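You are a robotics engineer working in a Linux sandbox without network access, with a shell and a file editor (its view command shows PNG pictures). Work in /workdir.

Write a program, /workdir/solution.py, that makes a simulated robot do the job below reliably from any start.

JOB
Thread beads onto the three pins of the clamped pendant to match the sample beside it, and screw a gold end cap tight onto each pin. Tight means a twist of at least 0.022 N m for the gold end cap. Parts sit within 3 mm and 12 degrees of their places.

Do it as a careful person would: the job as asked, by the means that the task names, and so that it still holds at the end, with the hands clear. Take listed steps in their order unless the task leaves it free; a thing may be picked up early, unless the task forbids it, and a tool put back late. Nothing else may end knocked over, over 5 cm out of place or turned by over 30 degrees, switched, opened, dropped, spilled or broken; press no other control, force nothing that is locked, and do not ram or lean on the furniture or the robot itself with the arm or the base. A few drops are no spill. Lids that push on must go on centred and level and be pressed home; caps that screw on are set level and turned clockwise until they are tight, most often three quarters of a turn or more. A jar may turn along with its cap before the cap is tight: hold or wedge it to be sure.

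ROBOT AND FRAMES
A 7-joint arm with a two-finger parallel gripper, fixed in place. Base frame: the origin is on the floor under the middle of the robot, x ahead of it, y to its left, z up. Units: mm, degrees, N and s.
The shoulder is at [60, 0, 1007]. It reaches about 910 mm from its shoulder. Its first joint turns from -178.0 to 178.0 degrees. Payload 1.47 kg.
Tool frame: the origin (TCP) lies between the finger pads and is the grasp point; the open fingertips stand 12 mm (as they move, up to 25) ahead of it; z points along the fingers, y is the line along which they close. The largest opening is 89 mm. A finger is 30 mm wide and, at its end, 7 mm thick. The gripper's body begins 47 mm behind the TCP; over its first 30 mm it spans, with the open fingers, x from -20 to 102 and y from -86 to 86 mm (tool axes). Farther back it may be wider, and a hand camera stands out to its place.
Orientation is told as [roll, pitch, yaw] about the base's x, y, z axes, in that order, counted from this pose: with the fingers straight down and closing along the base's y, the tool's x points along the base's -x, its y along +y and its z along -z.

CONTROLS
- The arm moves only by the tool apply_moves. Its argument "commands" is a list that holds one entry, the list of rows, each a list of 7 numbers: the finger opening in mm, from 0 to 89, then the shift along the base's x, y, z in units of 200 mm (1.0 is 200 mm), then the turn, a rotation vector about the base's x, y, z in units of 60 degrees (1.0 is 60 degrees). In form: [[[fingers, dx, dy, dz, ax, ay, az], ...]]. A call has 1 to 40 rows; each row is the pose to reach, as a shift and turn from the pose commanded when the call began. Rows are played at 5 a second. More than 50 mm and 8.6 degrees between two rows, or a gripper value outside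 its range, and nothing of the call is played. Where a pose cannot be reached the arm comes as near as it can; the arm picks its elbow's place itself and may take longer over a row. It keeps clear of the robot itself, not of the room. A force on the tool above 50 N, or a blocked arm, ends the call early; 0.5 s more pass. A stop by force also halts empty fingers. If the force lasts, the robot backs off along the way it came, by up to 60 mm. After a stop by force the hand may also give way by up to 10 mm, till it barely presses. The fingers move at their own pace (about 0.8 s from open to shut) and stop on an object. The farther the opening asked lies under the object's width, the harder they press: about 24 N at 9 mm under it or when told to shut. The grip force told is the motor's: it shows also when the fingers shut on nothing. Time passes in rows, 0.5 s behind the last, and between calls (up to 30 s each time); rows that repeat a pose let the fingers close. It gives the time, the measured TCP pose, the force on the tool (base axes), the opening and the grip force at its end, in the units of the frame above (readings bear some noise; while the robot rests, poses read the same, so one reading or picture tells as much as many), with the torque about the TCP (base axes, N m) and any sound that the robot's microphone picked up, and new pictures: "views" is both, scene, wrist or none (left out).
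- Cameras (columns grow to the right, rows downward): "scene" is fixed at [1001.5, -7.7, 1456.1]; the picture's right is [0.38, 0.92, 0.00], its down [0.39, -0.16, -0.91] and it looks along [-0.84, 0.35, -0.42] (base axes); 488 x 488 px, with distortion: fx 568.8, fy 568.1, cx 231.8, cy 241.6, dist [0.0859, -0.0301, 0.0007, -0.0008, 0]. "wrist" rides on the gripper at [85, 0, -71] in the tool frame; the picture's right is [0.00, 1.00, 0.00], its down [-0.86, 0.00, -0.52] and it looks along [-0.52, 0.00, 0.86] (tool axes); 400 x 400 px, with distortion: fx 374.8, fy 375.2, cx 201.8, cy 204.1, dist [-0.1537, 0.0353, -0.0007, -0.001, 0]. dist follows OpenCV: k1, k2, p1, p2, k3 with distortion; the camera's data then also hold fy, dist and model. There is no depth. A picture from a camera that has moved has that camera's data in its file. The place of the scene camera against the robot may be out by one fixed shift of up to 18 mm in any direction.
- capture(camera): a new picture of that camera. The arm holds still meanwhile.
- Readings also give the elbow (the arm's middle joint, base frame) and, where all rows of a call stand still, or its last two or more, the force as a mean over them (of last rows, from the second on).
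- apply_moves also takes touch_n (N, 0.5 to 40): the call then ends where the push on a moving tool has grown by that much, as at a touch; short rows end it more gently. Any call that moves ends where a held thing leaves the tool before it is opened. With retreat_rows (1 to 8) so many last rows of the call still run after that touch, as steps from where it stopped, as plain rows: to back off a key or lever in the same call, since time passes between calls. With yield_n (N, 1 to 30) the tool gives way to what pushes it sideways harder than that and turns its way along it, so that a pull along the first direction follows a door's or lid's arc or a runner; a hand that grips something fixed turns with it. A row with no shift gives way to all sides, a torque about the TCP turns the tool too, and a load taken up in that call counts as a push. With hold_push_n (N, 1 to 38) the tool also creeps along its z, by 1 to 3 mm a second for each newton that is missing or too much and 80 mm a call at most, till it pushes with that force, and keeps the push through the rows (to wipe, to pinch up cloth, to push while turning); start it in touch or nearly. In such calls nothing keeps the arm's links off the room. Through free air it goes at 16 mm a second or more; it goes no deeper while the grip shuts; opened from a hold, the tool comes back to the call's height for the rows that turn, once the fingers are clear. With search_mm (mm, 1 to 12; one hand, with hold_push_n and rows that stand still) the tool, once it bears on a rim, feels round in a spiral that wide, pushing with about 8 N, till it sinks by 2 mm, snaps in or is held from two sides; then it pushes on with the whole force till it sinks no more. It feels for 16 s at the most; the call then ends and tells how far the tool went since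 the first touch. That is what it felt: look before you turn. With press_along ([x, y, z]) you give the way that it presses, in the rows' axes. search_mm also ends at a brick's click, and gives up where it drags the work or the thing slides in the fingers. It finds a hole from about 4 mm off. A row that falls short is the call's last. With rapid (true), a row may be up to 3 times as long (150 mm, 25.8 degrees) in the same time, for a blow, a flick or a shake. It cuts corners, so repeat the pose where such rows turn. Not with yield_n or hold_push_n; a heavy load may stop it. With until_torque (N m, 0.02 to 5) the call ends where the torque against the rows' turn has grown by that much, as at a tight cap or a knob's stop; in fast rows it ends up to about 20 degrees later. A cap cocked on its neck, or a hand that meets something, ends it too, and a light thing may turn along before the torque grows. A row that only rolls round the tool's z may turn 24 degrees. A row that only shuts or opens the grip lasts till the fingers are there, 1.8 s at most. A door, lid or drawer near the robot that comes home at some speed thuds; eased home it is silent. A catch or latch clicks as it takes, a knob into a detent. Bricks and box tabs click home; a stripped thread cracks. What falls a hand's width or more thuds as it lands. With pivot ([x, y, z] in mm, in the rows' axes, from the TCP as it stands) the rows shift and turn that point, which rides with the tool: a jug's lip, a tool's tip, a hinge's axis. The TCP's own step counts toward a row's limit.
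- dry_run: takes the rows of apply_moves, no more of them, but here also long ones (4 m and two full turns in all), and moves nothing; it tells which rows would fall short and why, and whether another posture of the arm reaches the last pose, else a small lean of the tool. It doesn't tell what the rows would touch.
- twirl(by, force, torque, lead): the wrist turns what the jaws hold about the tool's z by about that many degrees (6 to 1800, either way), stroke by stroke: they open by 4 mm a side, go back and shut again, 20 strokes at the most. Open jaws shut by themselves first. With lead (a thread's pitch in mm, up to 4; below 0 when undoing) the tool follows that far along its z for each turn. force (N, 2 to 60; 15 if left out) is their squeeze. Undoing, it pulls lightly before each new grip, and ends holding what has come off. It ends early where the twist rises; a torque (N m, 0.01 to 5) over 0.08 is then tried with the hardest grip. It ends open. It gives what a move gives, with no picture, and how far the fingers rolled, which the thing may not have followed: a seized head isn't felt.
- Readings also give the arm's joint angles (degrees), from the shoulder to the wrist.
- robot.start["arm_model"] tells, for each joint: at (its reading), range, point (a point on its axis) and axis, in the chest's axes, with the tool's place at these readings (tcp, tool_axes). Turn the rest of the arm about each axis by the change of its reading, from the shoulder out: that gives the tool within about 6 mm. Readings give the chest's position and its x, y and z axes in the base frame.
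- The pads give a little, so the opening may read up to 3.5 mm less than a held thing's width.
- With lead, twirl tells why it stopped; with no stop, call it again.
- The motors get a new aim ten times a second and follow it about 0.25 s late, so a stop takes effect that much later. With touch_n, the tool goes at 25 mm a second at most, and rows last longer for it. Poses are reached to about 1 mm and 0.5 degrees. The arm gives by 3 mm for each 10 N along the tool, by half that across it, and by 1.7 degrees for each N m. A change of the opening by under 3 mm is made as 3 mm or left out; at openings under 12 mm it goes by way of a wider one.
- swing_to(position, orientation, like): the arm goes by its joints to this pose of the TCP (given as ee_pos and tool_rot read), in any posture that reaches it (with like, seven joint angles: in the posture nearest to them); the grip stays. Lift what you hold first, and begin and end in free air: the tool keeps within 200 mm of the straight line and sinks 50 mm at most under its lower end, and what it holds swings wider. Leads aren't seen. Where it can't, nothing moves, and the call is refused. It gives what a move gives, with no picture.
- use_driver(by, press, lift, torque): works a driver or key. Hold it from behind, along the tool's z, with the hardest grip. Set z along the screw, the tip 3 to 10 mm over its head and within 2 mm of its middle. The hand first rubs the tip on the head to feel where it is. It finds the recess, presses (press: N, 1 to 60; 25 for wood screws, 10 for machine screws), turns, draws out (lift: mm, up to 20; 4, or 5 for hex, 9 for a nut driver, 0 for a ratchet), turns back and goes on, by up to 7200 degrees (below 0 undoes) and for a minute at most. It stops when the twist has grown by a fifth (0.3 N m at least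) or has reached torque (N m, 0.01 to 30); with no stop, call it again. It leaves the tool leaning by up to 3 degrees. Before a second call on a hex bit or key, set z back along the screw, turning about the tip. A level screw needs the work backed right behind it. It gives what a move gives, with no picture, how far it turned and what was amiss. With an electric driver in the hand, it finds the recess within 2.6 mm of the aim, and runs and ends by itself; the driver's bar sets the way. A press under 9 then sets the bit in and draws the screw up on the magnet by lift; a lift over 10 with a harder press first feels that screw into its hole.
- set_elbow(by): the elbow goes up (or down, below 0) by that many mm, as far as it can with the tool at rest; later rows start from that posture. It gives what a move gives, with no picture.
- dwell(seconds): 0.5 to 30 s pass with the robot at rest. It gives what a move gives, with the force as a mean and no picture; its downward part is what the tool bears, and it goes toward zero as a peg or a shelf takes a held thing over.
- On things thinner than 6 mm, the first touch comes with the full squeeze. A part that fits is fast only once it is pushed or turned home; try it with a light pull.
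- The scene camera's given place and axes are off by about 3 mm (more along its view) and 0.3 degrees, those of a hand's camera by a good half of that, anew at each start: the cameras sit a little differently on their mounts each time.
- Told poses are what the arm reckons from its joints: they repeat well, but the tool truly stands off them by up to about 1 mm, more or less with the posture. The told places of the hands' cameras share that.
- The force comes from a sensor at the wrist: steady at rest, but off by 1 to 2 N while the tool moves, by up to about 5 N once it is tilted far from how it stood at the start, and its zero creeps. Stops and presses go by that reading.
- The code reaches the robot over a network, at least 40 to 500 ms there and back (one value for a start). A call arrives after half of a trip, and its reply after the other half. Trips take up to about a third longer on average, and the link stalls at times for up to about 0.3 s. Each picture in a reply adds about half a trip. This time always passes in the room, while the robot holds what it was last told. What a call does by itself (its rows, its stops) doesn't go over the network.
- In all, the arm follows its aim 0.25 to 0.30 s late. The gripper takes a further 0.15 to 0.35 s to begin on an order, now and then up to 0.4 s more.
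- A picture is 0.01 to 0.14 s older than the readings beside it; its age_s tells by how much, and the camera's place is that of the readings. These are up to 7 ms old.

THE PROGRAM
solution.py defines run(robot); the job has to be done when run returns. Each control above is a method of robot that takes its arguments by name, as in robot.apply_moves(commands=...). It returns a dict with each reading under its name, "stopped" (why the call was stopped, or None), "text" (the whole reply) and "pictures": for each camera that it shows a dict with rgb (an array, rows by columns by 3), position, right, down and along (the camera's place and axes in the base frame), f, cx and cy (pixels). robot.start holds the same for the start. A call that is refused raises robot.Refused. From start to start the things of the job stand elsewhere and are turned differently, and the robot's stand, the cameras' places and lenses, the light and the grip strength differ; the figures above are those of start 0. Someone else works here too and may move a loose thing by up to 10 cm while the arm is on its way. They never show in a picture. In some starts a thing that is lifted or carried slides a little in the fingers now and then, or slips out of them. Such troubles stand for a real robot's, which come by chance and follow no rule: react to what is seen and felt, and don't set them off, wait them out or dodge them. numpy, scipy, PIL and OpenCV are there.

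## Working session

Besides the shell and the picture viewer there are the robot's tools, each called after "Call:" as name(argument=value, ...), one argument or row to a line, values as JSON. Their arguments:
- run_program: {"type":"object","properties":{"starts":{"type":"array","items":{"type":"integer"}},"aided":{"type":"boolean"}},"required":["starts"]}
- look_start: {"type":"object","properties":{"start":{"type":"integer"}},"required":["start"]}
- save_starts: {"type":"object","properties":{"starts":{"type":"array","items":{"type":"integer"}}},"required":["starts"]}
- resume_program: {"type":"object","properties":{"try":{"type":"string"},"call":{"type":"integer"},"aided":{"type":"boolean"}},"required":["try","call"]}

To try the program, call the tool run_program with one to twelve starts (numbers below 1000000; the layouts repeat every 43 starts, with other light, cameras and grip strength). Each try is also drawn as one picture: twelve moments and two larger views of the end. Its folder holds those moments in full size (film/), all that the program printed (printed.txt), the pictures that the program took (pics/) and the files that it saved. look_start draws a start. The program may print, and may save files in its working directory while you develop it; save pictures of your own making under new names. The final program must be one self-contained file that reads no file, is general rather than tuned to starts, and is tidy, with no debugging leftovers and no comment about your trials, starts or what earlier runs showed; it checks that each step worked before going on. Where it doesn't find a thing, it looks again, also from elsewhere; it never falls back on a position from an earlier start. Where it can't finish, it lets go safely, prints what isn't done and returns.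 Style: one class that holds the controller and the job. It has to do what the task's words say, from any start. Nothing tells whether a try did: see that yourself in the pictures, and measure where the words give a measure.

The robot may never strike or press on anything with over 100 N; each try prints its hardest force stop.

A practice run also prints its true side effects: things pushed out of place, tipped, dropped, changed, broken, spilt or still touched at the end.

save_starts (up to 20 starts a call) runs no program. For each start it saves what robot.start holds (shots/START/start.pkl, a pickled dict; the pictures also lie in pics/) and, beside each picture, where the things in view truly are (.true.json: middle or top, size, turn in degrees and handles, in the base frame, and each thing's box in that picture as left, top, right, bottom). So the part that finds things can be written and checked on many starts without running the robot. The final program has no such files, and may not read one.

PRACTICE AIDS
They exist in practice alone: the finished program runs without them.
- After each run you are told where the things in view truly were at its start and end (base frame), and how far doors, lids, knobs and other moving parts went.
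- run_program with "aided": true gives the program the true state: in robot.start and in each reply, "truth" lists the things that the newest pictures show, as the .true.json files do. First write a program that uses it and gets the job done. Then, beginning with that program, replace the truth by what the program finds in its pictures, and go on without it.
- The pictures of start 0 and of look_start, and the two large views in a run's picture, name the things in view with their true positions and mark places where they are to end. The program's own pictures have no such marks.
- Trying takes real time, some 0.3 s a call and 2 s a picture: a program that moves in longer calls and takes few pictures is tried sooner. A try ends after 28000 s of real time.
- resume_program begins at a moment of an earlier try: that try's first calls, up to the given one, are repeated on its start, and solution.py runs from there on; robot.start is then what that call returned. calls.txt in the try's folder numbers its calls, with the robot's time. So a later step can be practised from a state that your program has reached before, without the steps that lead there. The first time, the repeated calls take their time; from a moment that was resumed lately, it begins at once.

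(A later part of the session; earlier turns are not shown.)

Call:
run_program(
  starts=[30,32,34,35,36,37,38,41,42,9,21,23],
)

```text
start 30: the program ran to its end; ended at 855 s after 401 calls; force stops 0; side effects: none; picture: runs/028_start30/film.png
truly, at the start (base frame, mm): pink barrel bead middle [350.0, 323.0, 952.0], turned 114.0 degrees; teal cube bead middle [85.0, 469.0, 951.0], turned -84.0 degrees; white round bead middle [405.0, 351.0, 952.0], turned -69.0 degrees; silver ribbed bead middle [196.0, 609.0, 944.0], turned 154.0 degrees; purple hexagonal bead middle [419.0, 267.0, 951.0], turned 88.0 degrees; pink round bead middle [296.0, 471.0, 947.0], turned 22.0 degrees; blue barrel bead middle [324.0, 203.0, 947.0], turned 110.0 degrees; white cube bead middle [188.0, 526.0, 951.0], turned -29.0 degrees; pink barrel bead middle [190.0, 429.0, 952.0], turned 1.0 degrees; teal cube bead middle [298.0, 284.0, 951.0], turned -22.0 degrees; white round bead middle [35.0, 591.0, 947.0], turned 54.0 degrees; gold end cap middle [127.0, 512.0, 952.0], turned -59.0 degrees; gold end cap middle [527.0, 292.0, 947.0], turned 167.0 degrees; gold end cap middle [391.0, 285.0, 952.0], turned 153.0 degrees; teal barrel bead middle [147.0, 422.0, 952.0], turned -29.0 degrees; flocked bead board middle [151.0, 493.0, 942.0], turned -49.0 degrees
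truly, at the end (base frame, mm): pink barrel bead middle [294.0, 360.0, 1017.0], turned 128.0 degrees; teal cube bead middle [247.0, 407.0, 1031.0], turned -89.0 degrees; white round bead middle [295.0, 360.0, 1045.0], turned -84.0 degrees; silver ribbed bead middle [270.0, 384.0, 1014.0], turned 158.0 degrees; purple hexagonal bead middle [269.0, 384.0, 1025.0], turned 62.0 degrees; pink round bead middle [271.0, 384.0, 1038.0], turned 68.0 degrees; blue barrel bead middle [271.0, 384.0, 1052.0], turned 112.0 degrees; white cube bead middle [270.0, 384.0, 1066.0], turned 1.0 degrees; pink barrel bead middle [246.0, 408.0, 1017.0], turned 119.0 degrees; teal cube bead middle [294.0, 360.0, 1031.0], turned -89.0 degrees; white round bead middle [246.0, 408.0, 1045.0], turned 54.0 degrees; gold end cap middle [246.0, 407.0, 1059.0], turned -57.0 degrees; gold end cap middle [270.0, 383.0, 1081.0], turned 169.0 degrees; gold end cap middle [294.0, 359.0, 1059.0], turned 170.0 degrees; purple round bead middle [364.0, 359.0, 952.0], turned -22.0 degrees; teal barrel bead middle [147.0, 422.0, 952.0], turned -29.0 degrees
truly, parts that move: bench scale tare button slides from 0 (shut) to 2 (open) mm: -0 at the start, -0 to -0 on the way, -0 at the end
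['# Done: all beads are threaded and the three end caps are tight.'] 855.2

start 32: the program ran to its end; ended at 1026 s after 468 calls; force stops 0; side effects: none; picture: runs/028_start32/film.png
truly, at the start (base frame, mm): pink barrel bead middle [537.0, 156.0, 947.0], turned 21.0 degrees; teal cube bead middle [373.0, 273.0, 951.0], turned 16.0 degrees; white round bead middle [635.0, 248.0, 947.0], turned -97.0 degrees; silver ribbed bead middle [334.0, 393.0, 944.0], turned 96.0 degrees; purple hexagonal bead middle [659.0, 58.0, 951.0], turned -25.0 degrees; pink round bead middle [511.0, 357.0, 947.0], turned -96.0 degrees; blue barrel bead middle [474.0, 105.0, 947.0], turned 148.0 degrees; white cube bead middle [452.0, 314.0, 951.0], turned -34.0 degrees; pink barrel bead middle [424.0, 191.0, 947.0], turned -98.0 degrees; teal cube bead middle [537.0, 61.0, 947.0], turned -32.0 degrees; white round bead middle [467.0, 383.0, 947.0], turned -130.0 degrees; gold end cap middle [411.0, 285.0, 952.0], turned -54.0 degrees; gold end cap middle [694.0, 94.0, 952.0], turned -45.0 degrees; gold end cap middle [624.0, 94.0, 952.0], turned -45.0 degrees; teal barrel bead middle [400.0, 215.0, 952.0], turned -34.0 degrees; flocked bead board middle [411.0, 285.0, 942.0], turned -54.0 degrees
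truly, at the end (base frame, mm): pink barrel bead middle [542.0, 183.0, 1017.0], turned 56.0 degrees; teal cube bead middle [542.0, 183.0, 1031.0], turned -93.0 degrees; white round bead middle [542.0, 183.0, 1045.0], turned -97.0 degrees; silver ribbed bead middle [518.0, 207.0, 1014.0], turned 96.0 degrees; purple hexagonal bead middle [518.0, 207.0, 1025.0], turned 1.0 degrees; pink round bead middle [518.0, 207.0, 1038.0], turned -96.0 degrees; blue barrel bead middle [518.0, 207.0, 1052.0], turned 42.0 degrees; white cube bead middle [518.0, 207.0, 1066.0], turned -1.0 degrees; pink barrel bead middle [494.0, 230.0, 1017.0], turned -112.0 degrees; teal cube bead middle [494.0, 231.0, 1031.0], turned 89.0 degrees; white round bead middle [494.0, 232.0, 1045.0], turned -112.0 degrees; gold end cap middle [542.0, 183.0, 1059.0], turned -52.0 degrees; gold end cap middle [518.0, 207.0, 1081.0], turned -43.0 degrees; gold end cap middle [493.0, 231.0, 1059.0], turned 63.0 degrees; teal barrel bead middle [400.0, 215.0, 952.0], turned -34.0 degrees; flocked bead board middle [411.0, 285.0, 942.0], turned -54.0 degrees
truly, parts that move: bench scale tare button slides from 0 (shut) to 2 (open) mm: -0 at the start, -0 to -0 on the way, -0 at the end
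['# Done: all beads are threaded and the three end caps are tight.'] 1025.8

start 34: the program ran to its end; ended at 895 s after 383 calls; force stops 0; side effects: none; picture: runs/028_start34/film.png
truly, at the start (base frame, mm): pink barrel bead middle [300.0, 416.0, 947.0], turned 154.0 degrees; teal cube bead middle [87.0, 431.0, 951.0], turned 11.0 degrees; white round bead middle [411.0, 235.0, 952.0], turned -25.0 degrees; silver ribbed bead middle [118.0, 535.0, 944.0], turned 87.0 degrees; purple hexagonal bead middle [411.0, 164.0, 951.0], turned -25.0 degrees; pink round bead middle [227.0, 286.0, 947.0], turned 104.0 degrees; blue barrel bead middle [327.0, 167.0, 952.0], turned -119.0 degrees; white cube bead middle [144.0, 488.0, 951.0], turned 76.0 degrees; pink barrel bead middle [192.0, 383.0, 952.0], turned -25.0 degrees; teal cube bead middle [294.0, 183.0, 951.0], turned -65.0 degrees; white round bead middle [75.0, 510.0, 947.0], turned 180.0 degrees; gold end cap middle [157.0, 419.0, 952.0], turned -45.0 degrees; gold end cap middle [445.0, 114.0, 947.0], turned 133.0 degrees; gold end cap middle [360.0, 202.0, 952.0], turned 73.0 degrees; purple round bead middle [376.0, 270.0, 952.0], turned -25.0 degrees; teal barrel bead middle [157.0, 348.0, 952.0], turned -25.0 degrees
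truly, at the end (base frame, mm): pink barrel bead middle [247.0, 336.0, 1017.0], turned 158.0 degrees; teal cube bead middle [246.0, 337.0, 1031.0], turned 91.0 degrees; white round bead middle [295.0, 289.0, 1045.0], turned -24.0 degrees; silver ribbed bead middle [271.0, 313.0, 1014.0], turned 87.0 degrees; purple hexagonal bead middle [270.0, 313.0, 1025.0], turned 2.0 degrees; pink round bead middle [270.0, 313.0, 1038.0], turned 123.0 degrees; blue barrel bead middle [270.0, 314.0, 1052.0], turned -112.0 degrees; white cube bead middle [270.0, 313.0, 1066.0], turned 91.0 degrees; pink barrel bead middle [294.0, 290.0, 1017.0], turned 5.0 degrees; teal cube bead middle [294.0, 289.0, 1031.0], turned 1.0 degrees; white round bead middle [246.0, 337.0, 1045.0], turned 180.0 degrees; gold end cap middle [246.0, 337.0, 1059.0], turned -43.0 degrees; gold end cap middle [270.0, 313.0, 1081.0], turned 134.0 degrees; gold end cap middle [294.0, 289.0, 1059.0], turned 62.0 degrees; purple round bead middle [376.0, 270.0, 952.0], turned -25.0 degrees; teal barrel bead middle [157.0, 348.0, 952.0], turned -25.0 degrees
truly, parts that move: bench scale tare button slides from 0 (shut) to 2 (open) mm: -0 at the start, -0 to -0 on the way, -0 at the end
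['# Done: all beads are threaded and the three end caps are tight.'] 894.6

start 35: the program ran to its end; ended at 895 s after 438 calls; force stops 0; side effects: none; picture: runs/028_start35/film.png
truly, at the start (base frame, mm): pink barrel bead middle [138.0, 429.0, 947.0], turned 15.0 degrees; teal cube bead middle [43.0, 462.0, 946.0], turned -10.0 degrees; white round bead middle [327.0, 447.0, 947.0], turned 141.0 degrees; silver ribbed bead middle [44.0, 607.0, 949.0], turned 60.0 degrees; purple hexagonal bead middle [317.0, 273.0, 951.0], turned -30.0 degrees; pink round bead middle [238.0, 572.0, 947.0], turned -118.0 degrees; blue barrel bead middle [246.0, 279.0, 952.0], turned -30.0 degrees; white cube bead middle [192.0, 599.0, 946.0], turned 101.0 degrees; pink barrel bead middle [181.0, 408.0, 947.0], turned 5.0 degrees; teal cube bead middle [208.0, 287.0, 951.0], turned -45.0 degrees; white round bead middle [159.0, 662.0, 947.0], turned -23.0 degrees; gold end cap middle [80.0, 586.0, 952.0], turned -46.0 degrees; gold end cap middle [423.0, 250.0, 947.0], turned -107.0 degrees; gold end cap middle [285.0, 311.0, 952.0], turned -50.0 degrees; pink cube bead middle [278.0, 240.0, 951.0], turned -30.0 degrees; flocked bead board middle [285.0, 311.0, 942.0], turned -50.0 degrees
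truly, at the end (base frame, mm): pink barrel bead middle [175.0, 478.0, 1017.0], turned -79.0 degrees; teal cube bead middle [175.0, 478.0, 1031.0], turned 1.0 degrees; white round bead middle [224.0, 430.0, 1045.0], turned 142.0 degrees; silver ribbed bead middle [199.0, 455.0, 1014.0], turned 69.0 degrees; purple hexagonal bead middle [200.0, 455.0, 1025.0], turned -2.0 degrees; pink round bead middle [199.0, 455.0, 1038.0], turned -112.0 degrees; blue barrel bead middle [200.0, 454.0, 1052.0], turned -24.0 degrees; white cube bead middle [200.0, 454.0, 1066.0], turned 89.0 degrees; pink barrel bead middle [224.0, 430.0, 1017.0], turned -3.0 degrees; teal cube bead middle [224.0, 430.0, 1031.0], turned 0.0 degrees; white round bead middle [176.0, 479.0, 1045.0], turned -20.0 degrees; gold end cap middle [175.0, 478.0, 1059.0], turned -46.0 degrees; gold end cap middle [199.0, 454.0, 1081.0], turned -44.0 degrees; gold end cap middle [223.0, 430.0, 1059.0], turned -47.0 degrees; purple round bead middle [291.0, 381.0, 952.0], turned -30.0 degrees; teal barrel bead middle [80.0, 515.0, 952.0], turned -26.0 degrees
truly, parts that move: bench scale tare button slides from 0 (shut) to 2 (open) mm: -0 at the start, -0 to -0 on the way, -0 at the end
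['# Done: all beads are threaded and the three end caps are tight.'] 894.9

start 36: the program ran to its end; ended at 829 s after 376 calls; force stops 0; side effects: none; picture: runs/028_start36/film.png
truly, at the start (base frame, mm): pink barrel bead middle [243.0, 463.0, 947.0], turned 99.0 degrees; teal cube bead middle [46.0, 411.0, 951.0], turned -20.0 degrees; white round bead middle [352.0, 385.0, 947.0], turned 169.0 degrees; silver ribbed bead middle [39.0, 610.0, 944.0], turned -65.0 degrees; purple hexagonal bead middle [452.0, 275.0, 946.0], turned 130.0 degrees; pink round bead middle [299.0, 450.0, 947.0], turned -52.0 degrees; blue barrel bead middle [206.0, 218.0, 947.0], turned -117.0 degrees; white cube bead middle [76.0, 533.0, 951.0], turned -5.0 degrees; pink barrel bead middle [117.0, 435.0, 952.0], turned -8.0 degrees; teal cube bead middle [151.0, 301.0, 946.0], turned 167.0 degrees; white round bead middle [-10.0, 589.0, 947.0], turned 118.0 degrees; gold end cap middle [78.0, 450.0, 952.0], turned -40.0 degrees; gold end cap middle [376.0, 270.0, 952.0], turned -45.0 degrees; gold end cap middle [300.0, 303.0, 952.0], turned -66.0 degrees; teal barrel bead middle [84.0, 379.0, 952.0], turned -20.0 degrees; flocked bead board middle [78.0, 450.0, 942.0], turned -40.0 degrees
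truly, at the end (base frame, mm): pink barrel bead middle [224.0, 360.0, 1017.0], turned 128.0 degrees; teal cube bead middle [175.0, 408.0, 1031.0], turned 1.0 degrees; white round bead middle [224.0, 360.0, 1045.0], turned 168.0 degrees; silver ribbed bead middle [200.0, 384.0, 1014.0], turned -66.0 degrees; purple hexagonal bead middle [199.0, 383.0, 1025.0], turned 121.0 degrees; pink round bead middle [199.0, 384.0, 1038.0], turned -36.0 degrees; blue barrel bead middle [200.0, 383.0, 1052.0], turned -20.0 degrees; white cube bead middle [199.0, 384.0, 1066.0], turned -89.0 degrees; pink barrel bead middle [175.0, 408.0, 1017.0], turned -172.0 degrees; teal cube bead middle [223.0, 360.0, 1031.0], turned -180.0 degrees; white round bead middle [175.0, 408.0, 1045.0], turned 112.0 degrees; gold end cap middle [175.0, 407.0, 1059.0], turned -39.0 degrees; gold end cap middle [199.0, 383.0, 1081.0], turned -45.0 degrees; gold end cap middle [223.0, 359.0, 1059.0], turned -50.0 degrees; purple round bead middle [305.0, 341.0, 952.0], turned -25.0 degrees; teal barrel bead middle [84.0, 379.0, 952.0], turned -20.0 degrees
truly, parts that move: bench scale tare button slides from 0 (shut) to 2 (open) mm: -0 at the start, -0 to -0 on the way, -0 at the end
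['# Done: all beads are threaded and the three end caps are tight.'] 828.8

start 37: the program ran to its end; ended at 963 s after 425 calls; force stops 0; side effects: none; picture: runs/028_start37/film.png
truly, at the start (base frame, mm): pink barrel bead middle [475.0, 382.0, 952.0], turned 54.0 degrees; teal cube bead middle [260.0, 516.0, 951.0], turned -157.0 degrees; white round bead middle [590.0, 413.0, 947.0], turned 180.0 degrees; silver ribbed bead middle [267.0, 563.0, 949.0], turned 160.0 degrees; purple hexagonal bead middle [543.0, 207.0, 946.0], turned -40.0 degrees; pink round bead middle [348.0, 407.0, 947.0], turned 74.0 degrees; blue barrel bead middle [467.0, 287.0, 952.0], turned 136.0 degrees; white cube bead middle [338.0, 578.0, 951.0], turned -25.0 degrees; pink barrel bead middle [339.0, 504.0, 952.0], turned -129.0 degrees; teal cube bead middle [389.0, 387.0, 946.0], turned 156.0 degrees; white round bead middle [240.0, 651.0, 947.0], turned 157.0 degrees; gold end cap middle [331.0, 540.0, 952.0], turned -43.0 degrees; gold end cap middle [582.0, 323.0, 952.0], turned -180.0 degrees; gold end cap middle [538.0, 330.0, 952.0], turned 11.0 degrees
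truly, at the end (base frame, mm): pink barrel bead middle [436.0, 430.0, 1017.0], turned -79.0 degrees; teal cube bead middle [389.0, 478.0, 1031.0], turned 179.0 degrees; white round bead middle [584.0, 465.0, 947.0], turned 11.0 degrees; silver ribbed bead middle [412.0, 455.0, 1014.0], turned 159.0 degrees; purple hexagonal bead middle [412.0, 455.0, 1025.0], turned -59.0 degrees; pink round bead middle [412.0, 455.0, 1038.0], turned -1.0 degrees; blue barrel bead middle [412.0, 454.0, 1052.0], turned 136.0 degrees; white cube bead middle [412.0, 454.0, 1066.0], turned -90.0 degrees; pink barrel bead middle [388.0, 479.0, 1017.0], turned 116.0 degrees; teal cube bead middle [435.0, 431.0, 1031.0], turned -178.0 degrees; white round bead middle [388.0, 479.0, 1045.0], turned 156.0 degrees; gold end cap middle [435.0, 430.0, 1059.0], turned -42.0 degrees; gold end cap middle [411.0, 454.0, 1081.0], turned -26.0 degrees; gold end cap middle [387.0, 478.0, 1059.0], turned 14.0 degrees; teal barrel bead middle [333.0, 470.0, 952.0], turned -23.0 degrees; purple round bead middle [517.0, 412.0, 952.0], turned -25.0 degrees
truly, parts that move: bench scale tare button slides from 0 (shut) to 2 (open) mm: -0 at the start, -0 to -0 on the way, -0 at the end
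['# Done: all beads are threaded and the three end caps are tight.'] 962.9

start 38: the program ran to its end; ended at 1176 s after 516 calls; force stops 0; side effects: none; picture: runs/028_start38/film.png
truly, at the start (base frame, mm): pink barrel bead middle [474.0, 98.0, 952.0], turned 103.0 degrees; teal cube bead middle [362.0, 291.0, 946.0], turned -110.0 degrees; white round bead middle [558.0, 135.0, 947.0], turned 140.0 degrees; silver ribbed bead middle [423.0, 477.0, 944.0], turned 83.0 degrees; purple hexagonal bead middle [457.0, -25.0, 951.0], turned -70.0 degrees; pink round bead middle [561.0, 284.0, 947.0], turned -70.0 degrees; blue barrel bead middle [360.0, 51.0, 947.0], turned 57.0 degrees; white cube bead middle [568.0, 432.0, 946.0], turned 137.0 degrees; pink barrel bead middle [514.0, 238.0, 947.0], turned 26.0 degrees; teal cube bead middle [400.0, 142.0, 946.0], turned -57.0 degrees; white round bead middle [517.0, 419.0, 947.0], turned 176.0 degrees; gold end cap middle [427.0, 370.0, 952.0], turned 3.0 degrees; gold end cap middle [507.0, -25.0, 952.0], turned -90.0 degrees; gold end cap middle [485.0, 37.0, 952.0], turned -143.0 degrees; pink cube bead middle [407.0, -25.0, 951.0], turned -70.0 degrees; flocked bead board middle [457.0, 25.0, 942.0], turned -90.0 degrees
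truly, at the end (base frame, mm): pink barrel bead middle [462.0, 146.0, 1017.0], turned 99.0 degrees; teal cube bead middle [462.0, 214.0, 1031.0], turned -136.0 degrees; white round bead middle [462.0, 147.0, 1045.0], turned 140.0 degrees; silver ribbed bead middle [463.0, 181.0, 1014.0], turned 82.0 degrees; purple hexagonal bead middle [462.0, 180.0, 1025.0], turned -47.0 degrees; pink round bead middle [463.0, 180.0, 1038.0], turned -70.0 degrees; blue barrel bead middle [462.0, 181.0, 1052.0], turned 57.0 degrees; white cube bead middle [462.0, 179.0, 1066.0], turned 134.0 degrees; pink barrel bead middle [462.0, 214.0, 1017.0], turned -157.0 degrees; teal cube bead middle [462.0, 146.0, 1031.0], turned -46.0 degrees; white round bead middle [462.0, 214.0, 1045.0], turned 65.0 degrees; gold end cap middle [462.0, 180.0, 1081.0], turned 6.0 degrees; gold end cap middle [462.0, 214.0, 1059.0], turned -88.0 degrees; gold end cap middle [462.0, 146.0, 1059.0], turned -161.0 degrees; purple round bead middle [507.0, 75.0, 952.0], turned -70.0 degrees; teal barrel bead middle [407.0, 285.0, 952.0], turned -70.0 degrees
truly, parts that move: bench scale tare button slides from 0 (shut) to 2 (open) mm: -0 at the start, -0 to -0 on the way, -0 at the end
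['# Done: all beads are threaded and the three end caps are tight.'] 1175.4

start 41: the program ran to its end; ended at 925 s after 393 calls; force stops 0; side effects: none; picture: runs/028_start41/film.png
truly, at the start (base frame, mm): pink barrel bead middle [501.0, 67.0, 947.0], turned 166.0 degrees; teal cube bead middle [389.0, 310.0, 951.0], turned -146.0 degrees; white round bead middle [573.0, -42.0, 947.0], turned -49.0 degrees; silver ribbed bead middle [475.0, 342.0, 949.0], turned 31.0 degrees; purple hexagonal bead middle [459.0, -96.0, 951.0], turned 137.0 degrees; pink round bead middle [577.0, 176.0, 947.0], turned -110.0 degrees; blue barrel bead middle [395.0, -34.0, 952.0], turned -155.0 degrees; white cube bead middle [525.0, 176.0, 946.0], turned -118.0 degrees; pink barrel bead middle [499.0, 260.0, 952.0], turned 25.0 degrees; teal cube bead middle [380.0, 54.0, 951.0], turned 3.0 degrees; white round bead middle [508.0, 343.0, 952.0], turned -64.0 degrees; gold end cap middle [463.0, 288.0, 952.0], turned -84.0 degrees; gold end cap middle [564.0, -101.0, 947.0], turned -53.0 degrees; gold end cap middle [432.0, -35.0, 952.0], turned -171.0 degrees; sample pendant stand middle [431.0, -185.0, 1014.0], turned -78.0 degrees; pink cube bead middle [391.0, -67.0, 951.0], turned -75.0 degrees
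truly, at the end (base frame, mm): pink barrel bead middle [462.0, 96.0, 1017.0], turned 172.0 degrees; teal cube bead middle [462.0, 164.0, 1031.0], turned -136.0 degrees; white round bead middle [463.0, 96.0, 1045.0], turned -50.0 degrees; silver ribbed bead middle [463.0, 130.0, 1014.0], turned 21.0 degrees; purple hexagonal bead middle [463.0, 130.0, 1025.0], turned 134.0 degrees; pink round bead middle [463.0, 130.0, 1038.0], turned -113.0 degrees; blue barrel bead middle [463.0, 130.0, 1052.0], turned -156.0 degrees; white cube bead middle [462.0, 130.0, 1066.0], turned -136.0 degrees; pink barrel bead middle [463.0, 164.0, 1017.0], turned 12.0 degrees; teal cube bead middle [463.0, 96.0, 1031.0], turned 43.0 degrees; white round bead middle [462.0, 164.0, 1045.0], turned -5.0 degrees; gold end cap middle [462.0, 96.0, 1059.0], turned -81.0 degrees; gold end cap middle [462.0, 130.0, 1081.0], turned -52.0 degrees; gold end cap middle [462.0, 164.0, 1059.0], turned -168.0 degrees; teal barrel bead middle [418.0, 233.0, 952.0], turned -64.0 degrees; purple round bead middle [500.0, 23.0, 952.0], turned -75.0 degrees
truly, parts that move: bench scale tare button slides from 0 (shut) to 2 (open) mm: -0 at the start, -0 to -0 on the way, -0 at the end
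['# Done: all beads are threaded and the three end caps are tight.'] 924.4

start 42: the program ran to its end; ended at 818 s after 383 calls; force stops 0; side effects: none; picture: runs/028_start42/film.png
truly, at the start (base frame, mm): pink barrel bead middle [404.0, 311.0, 952.0], turned -117.0 degrees; teal cube bead middle [108.0, 420.0, 951.0], turned -30.0 degrees; white round bead middle [449.0, 295.0, 952.0], turned 169.0 degrees; silver ribbed bead middle [106.0, 506.0, 949.0], turned -98.0 degrees; purple hexagonal bead middle [473.0, 219.0, 951.0], turned 2.0 degrees; pink round bead middle [211.0, 432.0, 952.0], turned 129.0 degrees; blue barrel bead middle [300.0, 202.0, 947.0], turned -119.0 degrees; white cube bead middle [184.0, 485.0, 951.0], turned -30.0 degrees; pink barrel bead middle [308.0, 423.0, 947.0], turned -143.0 degrees; teal cube bead middle [263.0, 247.0, 946.0], turned 175.0 degrees; white round bead middle [177.0, 588.0, 947.0], turned 100.0 degrees; gold end cap middle [146.0, 453.0, 952.0], turned -50.0 degrees; gold end cap middle [533.0, 302.0, 947.0], turned 167.0 degrees; gold end cap middle [420.0, 271.0, 952.0], turned -56.0 degrees; pink cube bead middle [406.0, 201.0, 951.0], turned -36.0 degrees; flocked bead board middle [420.0, 271.0, 942.0], turned -56.0 degrees
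truly, at the end (base frame, mm): pink barrel bead middle [330.0, 324.0, 1017.0], turned -148.0 degrees; teal cube bead middle [281.0, 372.0, 1031.0], turned -90.0 degrees; white round bead middle [329.0, 324.0, 1045.0], turned 157.0 degrees; silver ribbed bead middle [305.0, 349.0, 1014.0], turned -113.0 degrees; purple hexagonal bead middle [306.0, 348.0, 1025.0], turned 1.0 degrees; pink round bead middle [306.0, 349.0, 1038.0], turned 110.0 degrees; blue barrel bead middle [305.0, 348.0, 1052.0], turned -28.0 degrees; white cube bead middle [306.0, 348.0, 1066.0], turned 1.0 degrees; pink barrel bead middle [282.0, 372.0, 1017.0], turned -170.0 degrees; teal cube bead middle [330.0, 324.0, 1031.0], turned -179.0 degrees; white round bead middle [281.0, 372.0, 1045.0], turned 101.0 degrees; gold end cap middle [305.0, 348.0, 1081.0], turned -49.0 degrees; gold end cap middle [281.0, 372.0, 1059.0], turned -103.0 degrees; gold end cap middle [329.0, 324.0, 1059.0], turned -40.0 degrees; purple round bead middle [434.0, 340.0, 952.0], turned -36.0 degrees; flocked bead board middle [420.0, 271.0, 942.0], turned -56.0 degrees
truly, parts that move: bench scale tare button slides from 0 (shut) to 2 (open) mm: -0 at the start, -0 to -0 on the way, -0 at the end
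['# Done: all beads are threaded and the three end caps are tight.'] 818.3

start 9: the program ran to its end; ended at 990 s after 432 calls; force stops 0; side effects: none; picture: runs/028_start9/film.png
truly, at the start (base frame, mm): pink barrel bead middle [370.0, 343.0, 947.0], turned -20.0 degrees; teal cube bead middle [247.0, 416.0, 951.0], turned -135.0 degrees; white round bead middle [521.0, 434.0, 947.0], turned -41.0 degrees; silver ribbed bead middle [224.0, 490.0, 949.0], turned -74.0 degrees; purple hexagonal bead middle [561.0, 221.0, 951.0], turned -114.0 degrees; pink round bead middle [382.0, 455.0, 952.0], turned 91.0 degrees; blue barrel bead middle [482.0, 235.0, 952.0], turned -25.0 degrees; white cube bead middle [426.0, 437.0, 946.0], turned 67.0 degrees; pink barrel bead middle [321.0, 432.0, 952.0], turned -29.0 degrees; teal cube bead middle [351.0, 295.0, 946.0], turned 66.0 degrees; white round bead middle [299.0, 621.0, 947.0], turned -86.0 degrees; gold end cap middle [268.0, 493.0, 952.0], turned 110.0 degrees; gold end cap middle [646.0, 333.0, 947.0], turned 146.0 degrees; gold end cap middle [517.0, 270.0, 952.0], turned -45.0 degrees; pink cube bead middle [518.0, 200.0, 951.0], turned -25.0 degrees; teal barrel bead middle [284.0, 399.0, 952.0], turned -29.0 degrees
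truly, at the end (base frame, mm): pink barrel bead middle [435.0, 360.0, 1017.0], turned -46.0 degrees; teal cube bead middle [387.0, 408.0, 1031.0], turned 179.0 degrees; white round bead middle [388.0, 408.0, 1045.0], turned -54.0 degrees; silver ribbed bead middle [412.0, 384.0, 1014.0], turned -69.0 degrees; purple hexagonal bead middle [412.0, 383.0, 1025.0], turned -121.0 degrees; pink round bead middle [411.0, 384.0, 1038.0], turned 99.0 degrees; blue barrel bead middle [411.0, 383.0, 1052.0], turned -23.0 degrees; white cube bead middle [411.0, 384.0, 1066.0], turned 88.0 degrees; pink barrel bead middle [387.0, 408.0, 1017.0], turned 91.0 degrees; teal cube bead middle [436.0, 358.0, 1031.0], turned 89.0 degrees; white round bead middle [436.0, 359.0, 1045.0], turned 157.0 degrees; gold end cap middle [411.0, 383.0, 1081.0], turned 111.0 degrees; gold end cap middle [387.0, 407.0, 1059.0], turned -61.0 degrees; gold end cap middle [435.0, 359.0, 1059.0], turned -58.0 degrees; purple round bead middle [517.0, 341.0, 952.0], turned -25.0 degrees; teal barrel bead middle [284.0, 399.0, 952.0], turned -29.0 degrees
truly, parts that move: bench scale tare button slides from 0 (shut) to 2 (open) mm: -0 at the start, -0 to -0 on the way, -0 at the end
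['# Done: all beads are threaded and the three end caps are tight.'] 989.6

start 21: the program ran to its end; ended at 1022 s after 466 calls; force stops 0; side effects: none; picture: runs/028_start21/film.png
truly, at the start (base frame, mm): pink barrel bead middle [357.0, 425.0, 952.0], turned -35.0 degrees; teal cube bead middle [129.0, 564.0, 951.0], turned -31.0 degrees; white round bead middle [400.0, 518.0, 947.0], turned 161.0 degrees; silver ribbed bead middle [128.0, 637.0, 949.0], turned 105.0 degrees; purple hexagonal bead middle [519.0, 327.0, 946.0], turned 76.0 degrees; pink round bead middle [361.0, 556.0, 947.0], turned 93.0 degrees; blue barrel bead middle [345.0, 356.0, 952.0], turned -35.0 degrees; white cube bead middle [303.0, 552.0, 946.0], turned -128.0 degrees; pink barrel bead middle [273.0, 529.0, 947.0], turned -60.0 degrees; teal cube bead middle [279.0, 421.0, 947.0], turned -159.0 degrees; white round bead middle [220.0, 710.0, 947.0], turned 4.0 degrees; gold end cap middle [168.0, 595.0, 952.0], turned -51.0 degrees; gold end cap middle [493.0, 377.0, 946.0], turned -45.0 degrees; gold end cap middle [391.0, 409.0, 952.0], turned -69.0 degrees; teal barrel bead middle [161.0, 525.0, 952.0], turned -31.0 degrees; flocked bead board middle [168.0, 595.0, 942.0], turned -51.0 degrees
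truly, at the end (base frame, mm): pink barrel bead middle [330.0, 466.0, 1017.0], turned -48.0 degrees; teal cube bead middle [281.0, 514.0, 1031.0], turned 0.0 degrees; white round bead middle [330.0, 465.0, 1045.0], turned 176.0 degrees; silver ribbed bead middle [306.0, 490.0, 1014.0], turned 107.0 degrees; purple hexagonal bead middle [306.0, 490.0, 1025.0], turned -179.0 degrees; pink round bead middle [306.0, 490.0, 1038.0], turned 48.0 degrees; blue barrel bead middle [305.0, 489.0, 1052.0], turned -33.0 degrees; white cube bead middle [305.0, 490.0, 1066.0], turned -179.0 degrees; pink barrel bead middle [282.0, 514.0, 1017.0], turned -122.0 degrees; teal cube bead middle [329.0, 466.0, 1031.0], turned 92.0 degrees; white round bead middle [281.0, 513.0, 1045.0], turned -13.0 degrees; gold end cap middle [305.0, 489.0, 1081.0], turned -49.0 degrees; gold end cap middle [281.0, 513.0, 1059.0], turned -95.0 degrees; gold end cap middle [329.0, 465.0, 1059.0], turned -98.0 degrees; purple round bead middle [398.0, 453.0, 952.0], turned -36.0 degrees; flocked bead board middle [385.0, 384.0, 942.0], turned -56.0 degrees
truly, parts that move: bench scale tare button slides from 0 (shut) to 2 (open) mm: -0 at the start, -0 to -0 on the way, -0 at the end
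['# Done: all beads are threaded and the three end caps are tight.'] 1022.0

start 23: the program ran to its end; ended at 877 s after 418 calls; force stops 0; side effects: none; picture: runs/028_start23/film.png
truly, at the start (base frame, mm): pink barrel bead middle [341.0, 235.0, 952.0], turned -25.0 degrees; teal cube bead middle [64.0, 369.0, 951.0], turned -120.0 degrees; white round bead middle [505.0, 233.0, 947.0], turned -121.0 degrees; silver ribbed bead middle [74.0, 412.0, 949.0], turned -176.0 degrees; purple hexagonal bead middle [427.0, 137.0, 949.0], turned -103.0 degrees; pink round bead middle [250.0, 262.0, 947.0], turned 29.0 degrees; blue barrel bead middle [283.0, 153.0, 947.0], turned 113.0 degrees; white cube bead middle [232.0, 507.0, 946.0], turned -127.0 degrees; pink barrel bead middle [150.0, 377.0, 952.0], turned -40.0 degrees; teal cube bead middle [305.0, 200.0, 951.0], turned -25.0 degrees; white round bead middle [204.0, 563.0, 947.0], turned -78.0 degrees; gold end cap middle [124.0, 399.0, 952.0], turned -47.0 degrees; gold end cap middle [544.0, 197.0, 947.0], turned 47.0 degrees; gold end cap middle [376.0, 200.0, 952.0], turned -45.0 degrees; teal barrel bead middle [121.0, 328.0, 952.0], turned -27.0 degrees; flocked bead board middle [124.0, 399.0, 942.0], turned -47.0 degrees
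truly, at the end (base frame, mm): pink barrel bead middle [294.0, 289.0, 1017.0], turned -24.0 degrees; teal cube bead middle [246.0, 337.0, 1031.0], turned -179.0 degrees; white round bead middle [294.0, 289.0, 1045.0], turned -120.0 degrees; silver ribbed bead middle [271.0, 313.0, 1014.0], turned -175.0 degrees; purple hexagonal bead middle [270.0, 313.0, 1025.0], turned 62.0 degrees; pink round bead middle [271.0, 313.0, 1038.0], turned 67.0 degrees; blue barrel bead middle [271.0, 313.0, 1052.0], turned 113.0 degrees; white cube bead middle [271.0, 313.0, 1066.0], turned -90.0 degrees; pink barrel bead middle [246.0, 337.0, 1017.0], turned -31.0 degrees; teal cube bead middle [294.0, 289.0, 1031.0], turned 0.0 degrees; white round bead middle [246.0, 337.0, 1045.0], turned -31.0 degrees; gold end cap middle [246.0, 337.0, 1059.0], turned -46.0 degrees; gold end cap middle [270.0, 313.0, 1081.0], turned 50.0 degrees; gold end cap middle [294.0, 289.0, 1059.0], turned -57.0 degrees; purple round bead middle [376.0, 270.0, 952.0], turned -25.0 degrees; teal barrel bead middle [121.0, 328.0, 952.0], turned -27.0 degrees
truly, parts that move: bench scale tare button slides from 0 (shut) to 2 (open) mm: -0 at the start, -0 to -0 on the way, -0 at the end
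['# Done: all beads are threaded and the three end caps are tight.'] 876.5
```

```bash
cd /workdir && python dev/A.py 028 | grep -v detour; grep -n "down to\|stack\|gripped\|lost\|searched" runs/028_start37/calls.log | head -30
```

```text
028_start21 {'setdown': 7, 'inspect': 26, 'blank': 0} lead 0.1 turned ['876', '883', '891']
028_start23 {'setdown': 2, 'inspect': 25, 'blank': 2} lead 0.16 turned ['871', '896', '898']
     # travel short [ 257.9   457.4  1134.5   -19.74  -24.4 ] [264.03 435.66 989.49 -24.57 -20.  ] stopped in row 1
     # lost [ 257.9   457.4  1134.5   -19.74  -24.4 ]
028_start30 {'setdown': 0, 'inspect': 22, 'blank': 1} lead 0.14 turned ['888', '876', '885']
     # hover [-0.22  3.  ] -0.31
028_start32 {'setdown': 2, 'inspect': 21, 'blank': 0} lead 0.02 turned ['841', '865', '850']
028_start34 {'setdown': 1, 'inspect': 20, 'blank': 0} lead 0.11 turned ['875', '876', '891']
     # down to -36.6 -2.3 12.8
028_start35 {'setdown': 4, 'inspect': 22, 'blank': 0} lead 0.13 turned ['885', '889', '921']
     # down to -1.5 69.0 13.7
     # searched -67.0 [ 0.2  -0.26]
028_start36 {'setdown': 0, 'inspect': 24, 'blank': 1} lead 0.13 turned ['903', '910', '908']
     # hover [2.26 3.  ] -0.23
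028_start37 {'setdown': 4, 'inspect': 24, 'blank': 0} lead 0.07 turned ['891', '898', '892']
     # down to 0.8 21.4 13.9
     # searched -19.4 [-0.41  6.34]
     # down to -2.3 18.3 13.9
     # searched -22.4 [-1.17  1.38]
     # hover [-2.28 -0.35] 1.1
028_start38 {'setdown': 8, 'inspect': 33, 'blank': 1} lead 0.12 turned ['949', '900', '907']
     # hover [1.02 0.63] 0.2
     # hover [ 0.14 -0.34] 0.32
     # hover [ 3. -3.] -0.1
028_start41 {'setdown': 3, 'inspect': 23, 'blank': 0} lead 0.1 turned ['892', '896', '905']
028_start42 {'setdown': 1, 'inspect': 21, 'blank': 1} lead 0.1 turned ['877', '884', '885']
     # down to -38.3 -2.8 12.8
028_start9 {'setdown': 4, 'inspect': 25, 'blank': 1} lead 0.13 turned ['867', '876', '884']
102:# gripped [ 5.89 -0.   18.82] 13.2
108:# down to -48.1 0.9 13.2
126:# gripped [-6.42  0.   23.86] 13.2
147:# gripped [-3.08 -0.   20.31] 13.2
152:# down to -33.1 0.7 13.2
170:# gripped [-0.85  0.   19.07] 14.4
192:# gripped [ 0.16 -0.   18.67] 13.9
197:# down to 0.8 21.4 13.9
199:# searched -19.4 [-0.41  6.34]
201:# down to -19.4 1.2 13.9
225:# gripped [-0.45 -0.   21.8 ] 12.7
248:# gripped [ 0.12 -0.   18.35] 13.7
253:# down to -48.2 0.8 12.7
275:# gripped [-0.01  0.   19.91] 13.2
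280:# down to -33.0 0.8 13.2
310:# gripped [ 0.46  0.   19.51] 15.1
332:# gripped [ 0.45 -0.   19.83] 14.4
337:# down to -2.3 18.3 13.9
339:# searched -22.4 [-1.17  1.38]
341:# down to -22.5 -1.9 13.9
359:# gripped [-0.11 -0.   21.09] 13.7
364:# down to -70.5 0.0 13.7
389:# gripped [ 0.3  -0.   20.71] 15.6
394:# down to -59.9 1.4 15.6
412:# gripped [-1.07 -0.   19.4 ] 15.1
417:# down to -49.0 0.1 15.1
434:# gripped [ 0.04  0.   18.01] 13.7
439:# down to -34.2 1.2 13.7
457:# gripped [ 0.19  0.   19.41] 13.2
462:# down to -21.2 -1.0 13.2
```

```bash
cd /workdir && sed -n '160,206p;330,345p' runs/028_start37/calls.log | cut -c1-330; grep -n -A4 -B3 "searched" runs/028_start35/calls.log | cut -c1-420
```

```text
# sparkle 0.0049
# inspect pale [590.44 413.28 949.  ] round standing [590.32 412.9  947.43   0.     0.     0.  ] 0.7 0.97 | barrel standing 0.65
# grip [589.71 412.74 967.29  15.     5.  ] [-1.11 -0.   19.84] False  108 5  0.0 room 51.8
84 apply 1  t=222.7 p=[587.9, 449.0, 1019.0] r=[0.1, 19.9, -165.0] F=[-0.3, 0.0, -0.9] T=[0.02, -0.07, -0.01] w=25.7/0.0 j=[41, 31, 3, 72, -13, 60, 33] e=1232  mean force: [-0.26, 0.02, -0.88] 
85 apply 6  t=224.6 p=[587.7, 412.2, 990.1] r=[-0.3, 5.2, -165.0] F=[-0.5, 0.0, 0.2] T=[0.01, -0.07, 0.0] w=25.7/0.0 j=[36, 38, 5, 60, -5, 76, 25] e=1204  
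86 apply 2  t=225.7 p=[587.7, 412.3, 989.8] r=[-0.3, 5.2, -165.0] F=[-0.4, 0.0, -0.1] T=[0.01, -0.06, 0.0] w=25.7/0.0 j=[36, 38, 5, 60, -5, 76, 26] e=1204  
# view 33 ['pick_up', 'bring']
# hover [ 0.26 -0.02] 1.02
87 apply 10 {'touch_n': 4} t=228.6 p=[589.6, 412.6, 966.5] r=[0.2, 5.1, -164.9] F=[-0.4, -0.1, -0.2] T=[0.03, -0.05, 0.01] w=25.7/0.0 j=[36, 39, 5, 63, -6, 74, 26] e=1202  
88 apply 2  t=230.3 p=[589.5, 412.7, 966.5] r=[0.2, 5.1, -164.9] F=[-0.4, -0.1, -0.2] T=[0.02, -0.06, 0.0] w=14.4/27.7 j=[36, 39, 5, 63, -6, 74, 26] e=1202  mean force: [-0.38, -0.07, -0.19] 
# gripped [-0.85  0.   19.07] 14.4
89 apply 1  t=231.2 p=[587.3, 412.2, 987.3] r=[0.2, 4.9, -164.9] F=[-0.5, 0.2, -1.3] T=[-0.02, -0.08, 0.01] w=14.4/28.0 j=[36, 39, 5, 60, -6, 77, 26] e=1203  
90 apply 6  t=233.5 p=[476.7, 339.9, 988.1] r=[-0.3, 5.2, -170.9] F=[-0.1, 0.5, -0.4] T=[-0.07, -0.03, 0.0] w=14.4/27.9 j=[35, 9, 6, 104, -4, 63, 33] e=1289  
91 apply 17 {'touch_n': 3.0} t=236.0 p=[476.6, 340.3, 971.5] r=[0.2, 5.2, -170.8] F=[-0.4, -0.1, 0.2] T=[0.0, -0.04, 0.0] w=14.4/27.8 j=[35, 10, 6, 106, -4, 61, 33] e=1287 stopped in row 9: the force on the tool changed by as much as was asked; the commanded pos  
# set down [477.47 340.44 952.43] 5.840924972380094
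92 apply 2  t=237.5 p=[476.6, 340.2, 971.5] r=[0.2, 5.2, -170.8] F=[-0.3, 0.0, -0.1] T=[0.01, -0.04, 0.0] w=25.2/0.1 j=[35, 10, 6, 106, -4, 61, 33] e=1287  mean force: [-0.4, -0.05, -0.09] 
93 apply 1  t=238.4 p=[476.4, 339.8, 996.0] r=[-0.2, 5.1, -170.9] F=[-0.5, 0.0, -0.5] T=[0.0, -0.06, -0.01] w=25.2/0.1 j=[35, 8, 6, 103, -4, 64, 33] e=1289  
94 apply 5  t=240.2 p=[426.1, 306.9, 1041.2] r=[0.0, -0.1, 165.3] F=[-0.1, -0.4, -0.4] T=[0.05, -0.01, 0.0] w=25.2/0.0 j=[35, 0, 5, 105, 0, 75, 55] e=1300  
95 apply 2  t=242.3 p=[426.0, 306.9, 1041.5] r=[0.0, -0.1, 165.2] F=[-0.3, -0.3, 0.1] T=[0.05, -0.04, 0.0] w=87.6/0.0 j=[35, 0, 5, 105, 0, 75, 55] e=1300  mean force: [-0.29, -0.28, 0.04] 
# view 34 ['close_views', 'inspect']
96 apply 7  t=244.5 p=[516.3, 367.0, 1015.8] r=[0.0, -0.1, 165.2] F=[-0.4, -0.3, 0.0] T=[0.06, -0.06, 0.0] w=87.6/0.0 j=[35, 22, 5, 80, -2, 78, 55] e=1259  mean force: [-0.08, 0.07, 0.06] 
# view 35 ['close_views', 'inspect']
# sparkle 0.0041
# inspect pale [475.45 340.32 949.  ] round standing [477.43 339.69 952.93   0.     0.     0.  ] 6.2 1.06 | cube standing 0.63
# grip [477.43 339.69 972.58   0.     0.  ] [ 0.    0.   19.65] True  9 0  0.03 room 20.2
97 apply 1  t=248.9 p=[516.2, 366.9, 1015.9] r=[0.0, -0.1, 165.2] F=[-0.4, -0.2, -0.1] T=[0.04, -0.05, -0.01] w=25.2/0.1 j=[35, 22, 5, 80, -2, 78, 55] e=1259  mean force: [-0.4, -0.17, 0.0] 
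98 apply 6  t=250.8 p=[477.4, 339.3, 995.6] r=[0.0, 0.0, -180.0] F=[-0.2, 0.1, 0.2] T=[-0.01, -0.04, 0.0] w=25.2/0.0 j=[33, 12, 7, 97, -2, 71, 40] e=1282  
99 apply 2  t=251.9 p=[477.2, 339.3, 995.3] r=[0.1, 0.0, 180.0] F=[-0.5, 0.0, 0.1] T=[0.0, -0.08, 0.0] w=25.2/0.1 j=[33, 12, 7, 97, -2, 71, 40] e=1282  
# view 36 ['pick_up', 'bring']
# hover [-0.09  0.52] 0.87
100 apply 10 {'touch_n': 4} t=254.8 p=[477.3, 339.4, 971.4] r=[0.1, -0.1, 180.0] F=[-0.3, 0.0, 0.2] T=[-0.01, -0.04, 0.0] w=25.2/0.1 j=[33, 13, 7, 100, -2, 67, 40] e=1281  
101 apply 2  t=256.3 p=[477.3, 339.5, 971.6] r=[0.1, -0.1, 180.0] F=[-0.3, 0.1, 0.3] T=[0.01, -0.04, 0.0] w=13.9/28.6 j=[33, 13, 7, 100, -2, 67, 40] e=1281  mean force: [-0.29, 0.09, 0.22] 
# gripped [ 0.16 -0.   18.67] 13.9
102 apply 1  t=257.2 p=[477.1, 339.1, 993.8] r=[0.1, -0.1, 180.0] F=[-0.3, -0.2, -0.1] T=[0.04, -0.05, -0.01] w=13.9/28.3 j=[33, 12, 7, 97, -2, 71, 40] e=1282  
103 apply 13  t=260.6 p=[435.9, 430.8, 1110.3] r=[-0.3, 0.2, 135.2] F=[-0.4, -0.1, 0.0] T=[0.0, -0.05, 0.0] w=13.9/28.1 j=[45, 22, 6, 65, -2, 93, 95] e=1260  
104 apply 2  t=261.7 p=[436.6, 430.8, 1087.6] r=[0.2, -0.1, 135.2] F=[-0.1, 0.1, 0.1] T=[0.0, -0.01, 0.01] w=13.9/28.3 j=[44, 21, 6, 70, -2, 89, 95] e=1262  
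105 apply 14 {'touch_n': 5} t=263.5 p=[435.6, 431.3, 1084.7] r=[0.0, -0.2, 135.2] F=[-0.5, -0.2, 0.6] T=[0.01, -0.04, 0.01] w=13.9/27.3 j=[44, 21, 6, 71, -2, 88, 95] e=1263 stopped in row 5: the force on the tool changed by as much as was asked; the commanded pos  
# down to 0.8 21.4 13.9
106 apply 3 {'hold_push_n': 4, 'search_mm': 3} t=272.4 p=[435.5, 437.2, 1064.5] r=[-0.6, -0.6, 135.1] F=[-0.6, -0.1, 0.8] T=[0.0, -0.07, 0.0] w=13.9/27.8 j=[44, 20, 6, 75, -2, 84, 95] e=1264 stopped in row 3: it sank and bears again, or is held from two sides; the commanded pose i mean force: [-0.6, 0.76, 2.88]  the tool went si
# searched -19.4 [-0.41  6.34]
107 apply 6 {'touch_n': 5} t=274.1 p=[435.6, 437.4, 1064.5] r=[-0.2, -0.6, 135.1] F=[-0.3, 0.1, 0.8] T=[-0.02, -0.05, -0.01] w=13.9/27.6 j=[44, 21, 6, 74, -2, 85, 95] e=1263 stopped in row 4: the force on the tool changed by as much as was asked; the commanded pos  
# down to -19.4 1.2 13.9
108 apply 2  t=275.6 p=[435.6, 437.4, 1064.5] r=[-0.2, -0.6, 135.1] F=[-0.5, 0.0, 0.1] T=[0.01, -0.06, 0.0] w=20.4/0.0 j=[44, 21, 6, 74, -2, 85, 95] e=1263  mean force: [-0.4, 0.04, 0.29] 
109 apply 1  t=276.5 p=[434.9, 437.3, 1097.0] r=[0.0, -0.6, 135.1] F=[-0.7, 0.5, -0.9] T=[-0.07, -0.08, -0.01] w=20.4/0.1 j=[45, 22, 6, 66, -2, 91, 95] e=1258  
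# detour 1 165.0 [ 434.9  437.3 1097.   -44.9   -0.6] [ 302.86  403.61 1047.02  -74.84  -20.  ]
110 apply 12  t=279.7 p=[303.2, 403.4, 1048.2] r=[0.0, -19.9, 105.3] F=[0.3, 0.6, 0.9] T=[-0.13, 0.04, 0.03] w=20.4/0.1 j=[43, -11, 9, 120, 20, 61, 118] e=1304  
111 apply 2  t=281.8 p=[303.3, 403.4, 1048.1] r=[0.0, -19.9, 105.3] F=[0.4, 0.7, 0.9] T=[-0.14, 0.07, 0.03] w=87.6/0.1 j=[43, -11, 9, 120, 20, 61, 118] e=1304  mean force: [0.32, 0.71, 0.84] 
181 apply 10 {'touch_n': 4} t=458.5 p=[177.3, 579.7, 966.8] r=[0.1, -0.1, -45.1] F=[-0.2, 0.1, 0.2] T=[-0.02, -0.02, 0.0] w=25.7/0.1 j=[52, 28, 35, 85, -16, 72, -46] e=1247  
182 apply 2  t=460.0 p=[177.2, 579.7, 966.9] r=[0.1, -0.1, -45.1] F=[-0.3, 0.1, 0.3] T=[-0.01, -0.03, 0.0] w=14.4/28.0 j=[52, 28, 35, 85, -16, 72, -46] e=1247  mean force: [-0.25, 0.13, 0.23] 
# gripped [ 0.45 -0.   19.83] 14.4
183 apply 1  t=460.9 p=[176.5, 579.1, 987.5] r=[0.0, -0.2, -45.1] F=[0.0, 0.0, -0.4] T=[-0.02, 0.0, 0.0] w=14.4/27.9 j=[52, 27, 35, 82, -16, 76, -47] e=1248  
184 apply 10  t=463.6 p=[387.7, 479.7, 1111.7] r=[-0.3, 0.4, -44.5] F=[-0.5, 0.0, -0.2] T=[0.0, -0.06, 0.0] w=13.9/28.2 j=[36, 28, 30, 59, -13, 96, -73] e=1246  
185 apply 2  t=464.8 p=[387.9, 477.9, 1089.7] r=[0.1, -0.1, -45.1] F=[-0.1, -0.1, 0.0] T=[0.02, -0.02, 0.0] w=13.9/28.4 j=[35, 25, 31, 67, -12, 91, -72] e=1254  
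186 apply 14 {'touch_n': 5} t=466.9 p=[388.4, 478.4, 1082.8] r=[0.1, -0.1, -45.1] F=[-0.3, 0.0, 0.7] T=[-0.02, -0.04, 0.0] w=13.9/28.2 j=[34, 25, 31, 68, -12, 90, -72] e=1254 stopped in row 7: the force on the tool changed by as much as was asked; the commanded pos  
# down to -2.3 18.3 13.9
187 apply 3 {'hold_push_n': 4, 'search_mm': 3} t=472.9 p=[386.6, 480.1, 1062.7] r=[0.3, 0.0, -45.1] F=[-0.3, 0.0, 1.0] T=[0.01, -0.04, 0.01] w=13.9/27.4 j=[34, 24, 31, 73, -12, 86, -72] e=1257 stopped in row 3: it sank and bears again, or is held from two sides; the commanded pose i mean force: [-0.3, -0.17, 2.52]  the tool went
# searched -22.4 [-1.17  1.38]
188 apply 6 {'touch_n': 5} t=474.5 p=[386.5, 480.1, 1062.6] r=[0.3, 0.0, -45.1] F=[-0.3, -0.1, 1.0] T=[0.0, -0.03, 0.0] w=13.9/28.0 j=[34, 24, 31, 73, -12, 86, -72] e=1257 stopped in row 4: the force on the tool changed by as much as was asked; the commanded pos  
# down to -22.5 -1.9 13.9
189 apply 2  t=476.0 p=[386.5, 480.1, 1062.6] r=[0.3, 0.0, -45.1] F=[-0.2, -0.1, 0.2] T=[0.01, -0.02, 0.01] w=21.1/0.2 j=[34, 24, 31, 73, -12, 86, -72] e=1257  mean force: [-0.17, 0.0, 0.41] 
190 apply 1  t=476.9 p=[387.0, 479.7, 1096.8] r=[-0.4, 0.0, -45.1] F=[-0.1, -0.4, -0.6] T=[0.04, 0.0, 0.0] w=21.1/0.1 j=[36, 26, 31, 63, -13, 94, -72] e=1249  
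191 apply 8  t=480.0 p=[327.8, 567.4, 1041.2] r=[0.2, 0.0, -45.1] F=[-0.2, 0.3, 0.2] T=[-0.05, -0.02, -0.01] w=21.1/0.0 j=[48, 36, 30, 58, -18, 89, -62] e=1216  
192 apply 2  t=482.9 p=[327.5, 567.1, 1039.7] r=[0.2, -0.1, -44.7] F=[-0.1, -0.1, 0.2] T=[0.03, -0.02, 0.0] w=87.6/0.1 j=[47, 36, 30, 58, -18, 89, -62] e=1217  mean force: [-0.14, -0.04, 0.2] 
339-192 apply 26 {'touch_n': 5} t=447.0 p=[199.5, 454.4, 1104.1] r=[-0.2, 0.2, -45.0] F=[-0.7, 0.2, 0.3] T=[-0.07, -0.06, 0.01] w=13.7/28.3 j=[60, 0, 13, 94, 0, 86, -62] e=1300 stopped in row 7: the force on the tool changed by as much as was asked; the commanded pos  
340-# down to -1.5 69.0 13.7
341-193 apply 3 {'hold_push_n': 4, 'search_mm': 3} t=456.6 p=[199.9, 453.5, 1038.6] r=[0.0, 0.3, -45.0] F=[0.0, 0.5, 0.1] T=[-0.08, 0.03, 0.01] w=13.7/27.6 j=[60, -1, 13, 106, 0, 75, -62] e=1301  mean force: [-0.52, 0.36, 0.41]  the tool went since the first touch: [0.5, -1.2, -65.6]
342:# searched -67.0 [ 0.2  -0.26]
343-194 apply 6 {'touch_n': 5} t=458.2 p=[199.9, 453.2, 1034.8] r=[-0.1, 0.3, -45.1] F=[-0.4, -0.2, 0.1] T=[0.0, -0.03, 0.01] w=13.7/27.8 j=[60, -1, 13, 107, 0, 74, -62] e=1301 stopped in row 5: the force on the tool changed by as much as was asked; the commanded pos  
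344-# down to -70.8 -0.3 13.7
345-195 apply 2  t=459.6 p=[199.9, 453.2, 1034.8] r=[0.0, 0.3, -45.1] F=[-0.4, -0.1, -0.4] T=[0.01, -0.04, 0.01] w=20.9/0.1 j=[60, -1, 13, 107, 0, 74, -62] e=1301  mean force: [-0.39, -0.08, -0.19] 
346-196 apply 2  t=460.6 p=[200.1, 453.1, 1118.4] r=[0.1, 0.2, -45.1] F=[0.2, 0.4, -0.6] T=[-0.08, 0.04, 0.0] w=20.9/0.0 j=[59, 0, 14, 92, 0, 88, -62] e=1300  
```

```bash
cd /workdir && head -5 runs/028_start37/calls.txt && sed -n '100,108p' runs/028_start37/calls.txt | cut -c1-150 && cat > solution.py <<'E'
import numpy as np
from scipy.spatial.transform import Rotation
def run(robot):
    d = robot.apply_moves(commands=[[[0,0,0,0,0,0,0]]], views="both")
    R = (Rotation.from_euler('xyz', d['tool_rot'], degrees=True) * Rotation.from_quat([0, 1, 0, 0])).as_matrix()
    print(d['ee_pos'], d['tool_rot'], d['gripper_width'])
    for t in d['truth']:
        if 'centre' in t:
            l = (np.array(t['centre']) - d['ee_pos']) @ R
            if np.linalg.norm(l[:2]) < 20: print(t['name'], t['centre'], l.round(1), t.get('yaw'), t.get('tilt'))
E
```

```text
1 3.3 s swing_to
2 5.4 s apply_moves
3 7.6 s apply_moves
4 9.9 s apply_moves
5 14.8 s apply_moves
100 254.8 s apply_moves
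101 256.3 s apply_moves
102 257.2 s apply_moves
103 260.6 s apply_moves
104 261.7 s apply_moves
105 263.5 s apply_moves
106 272.4 s apply_moves
107 274.1 s apply_moves
108 275.6 s apply_moves
```

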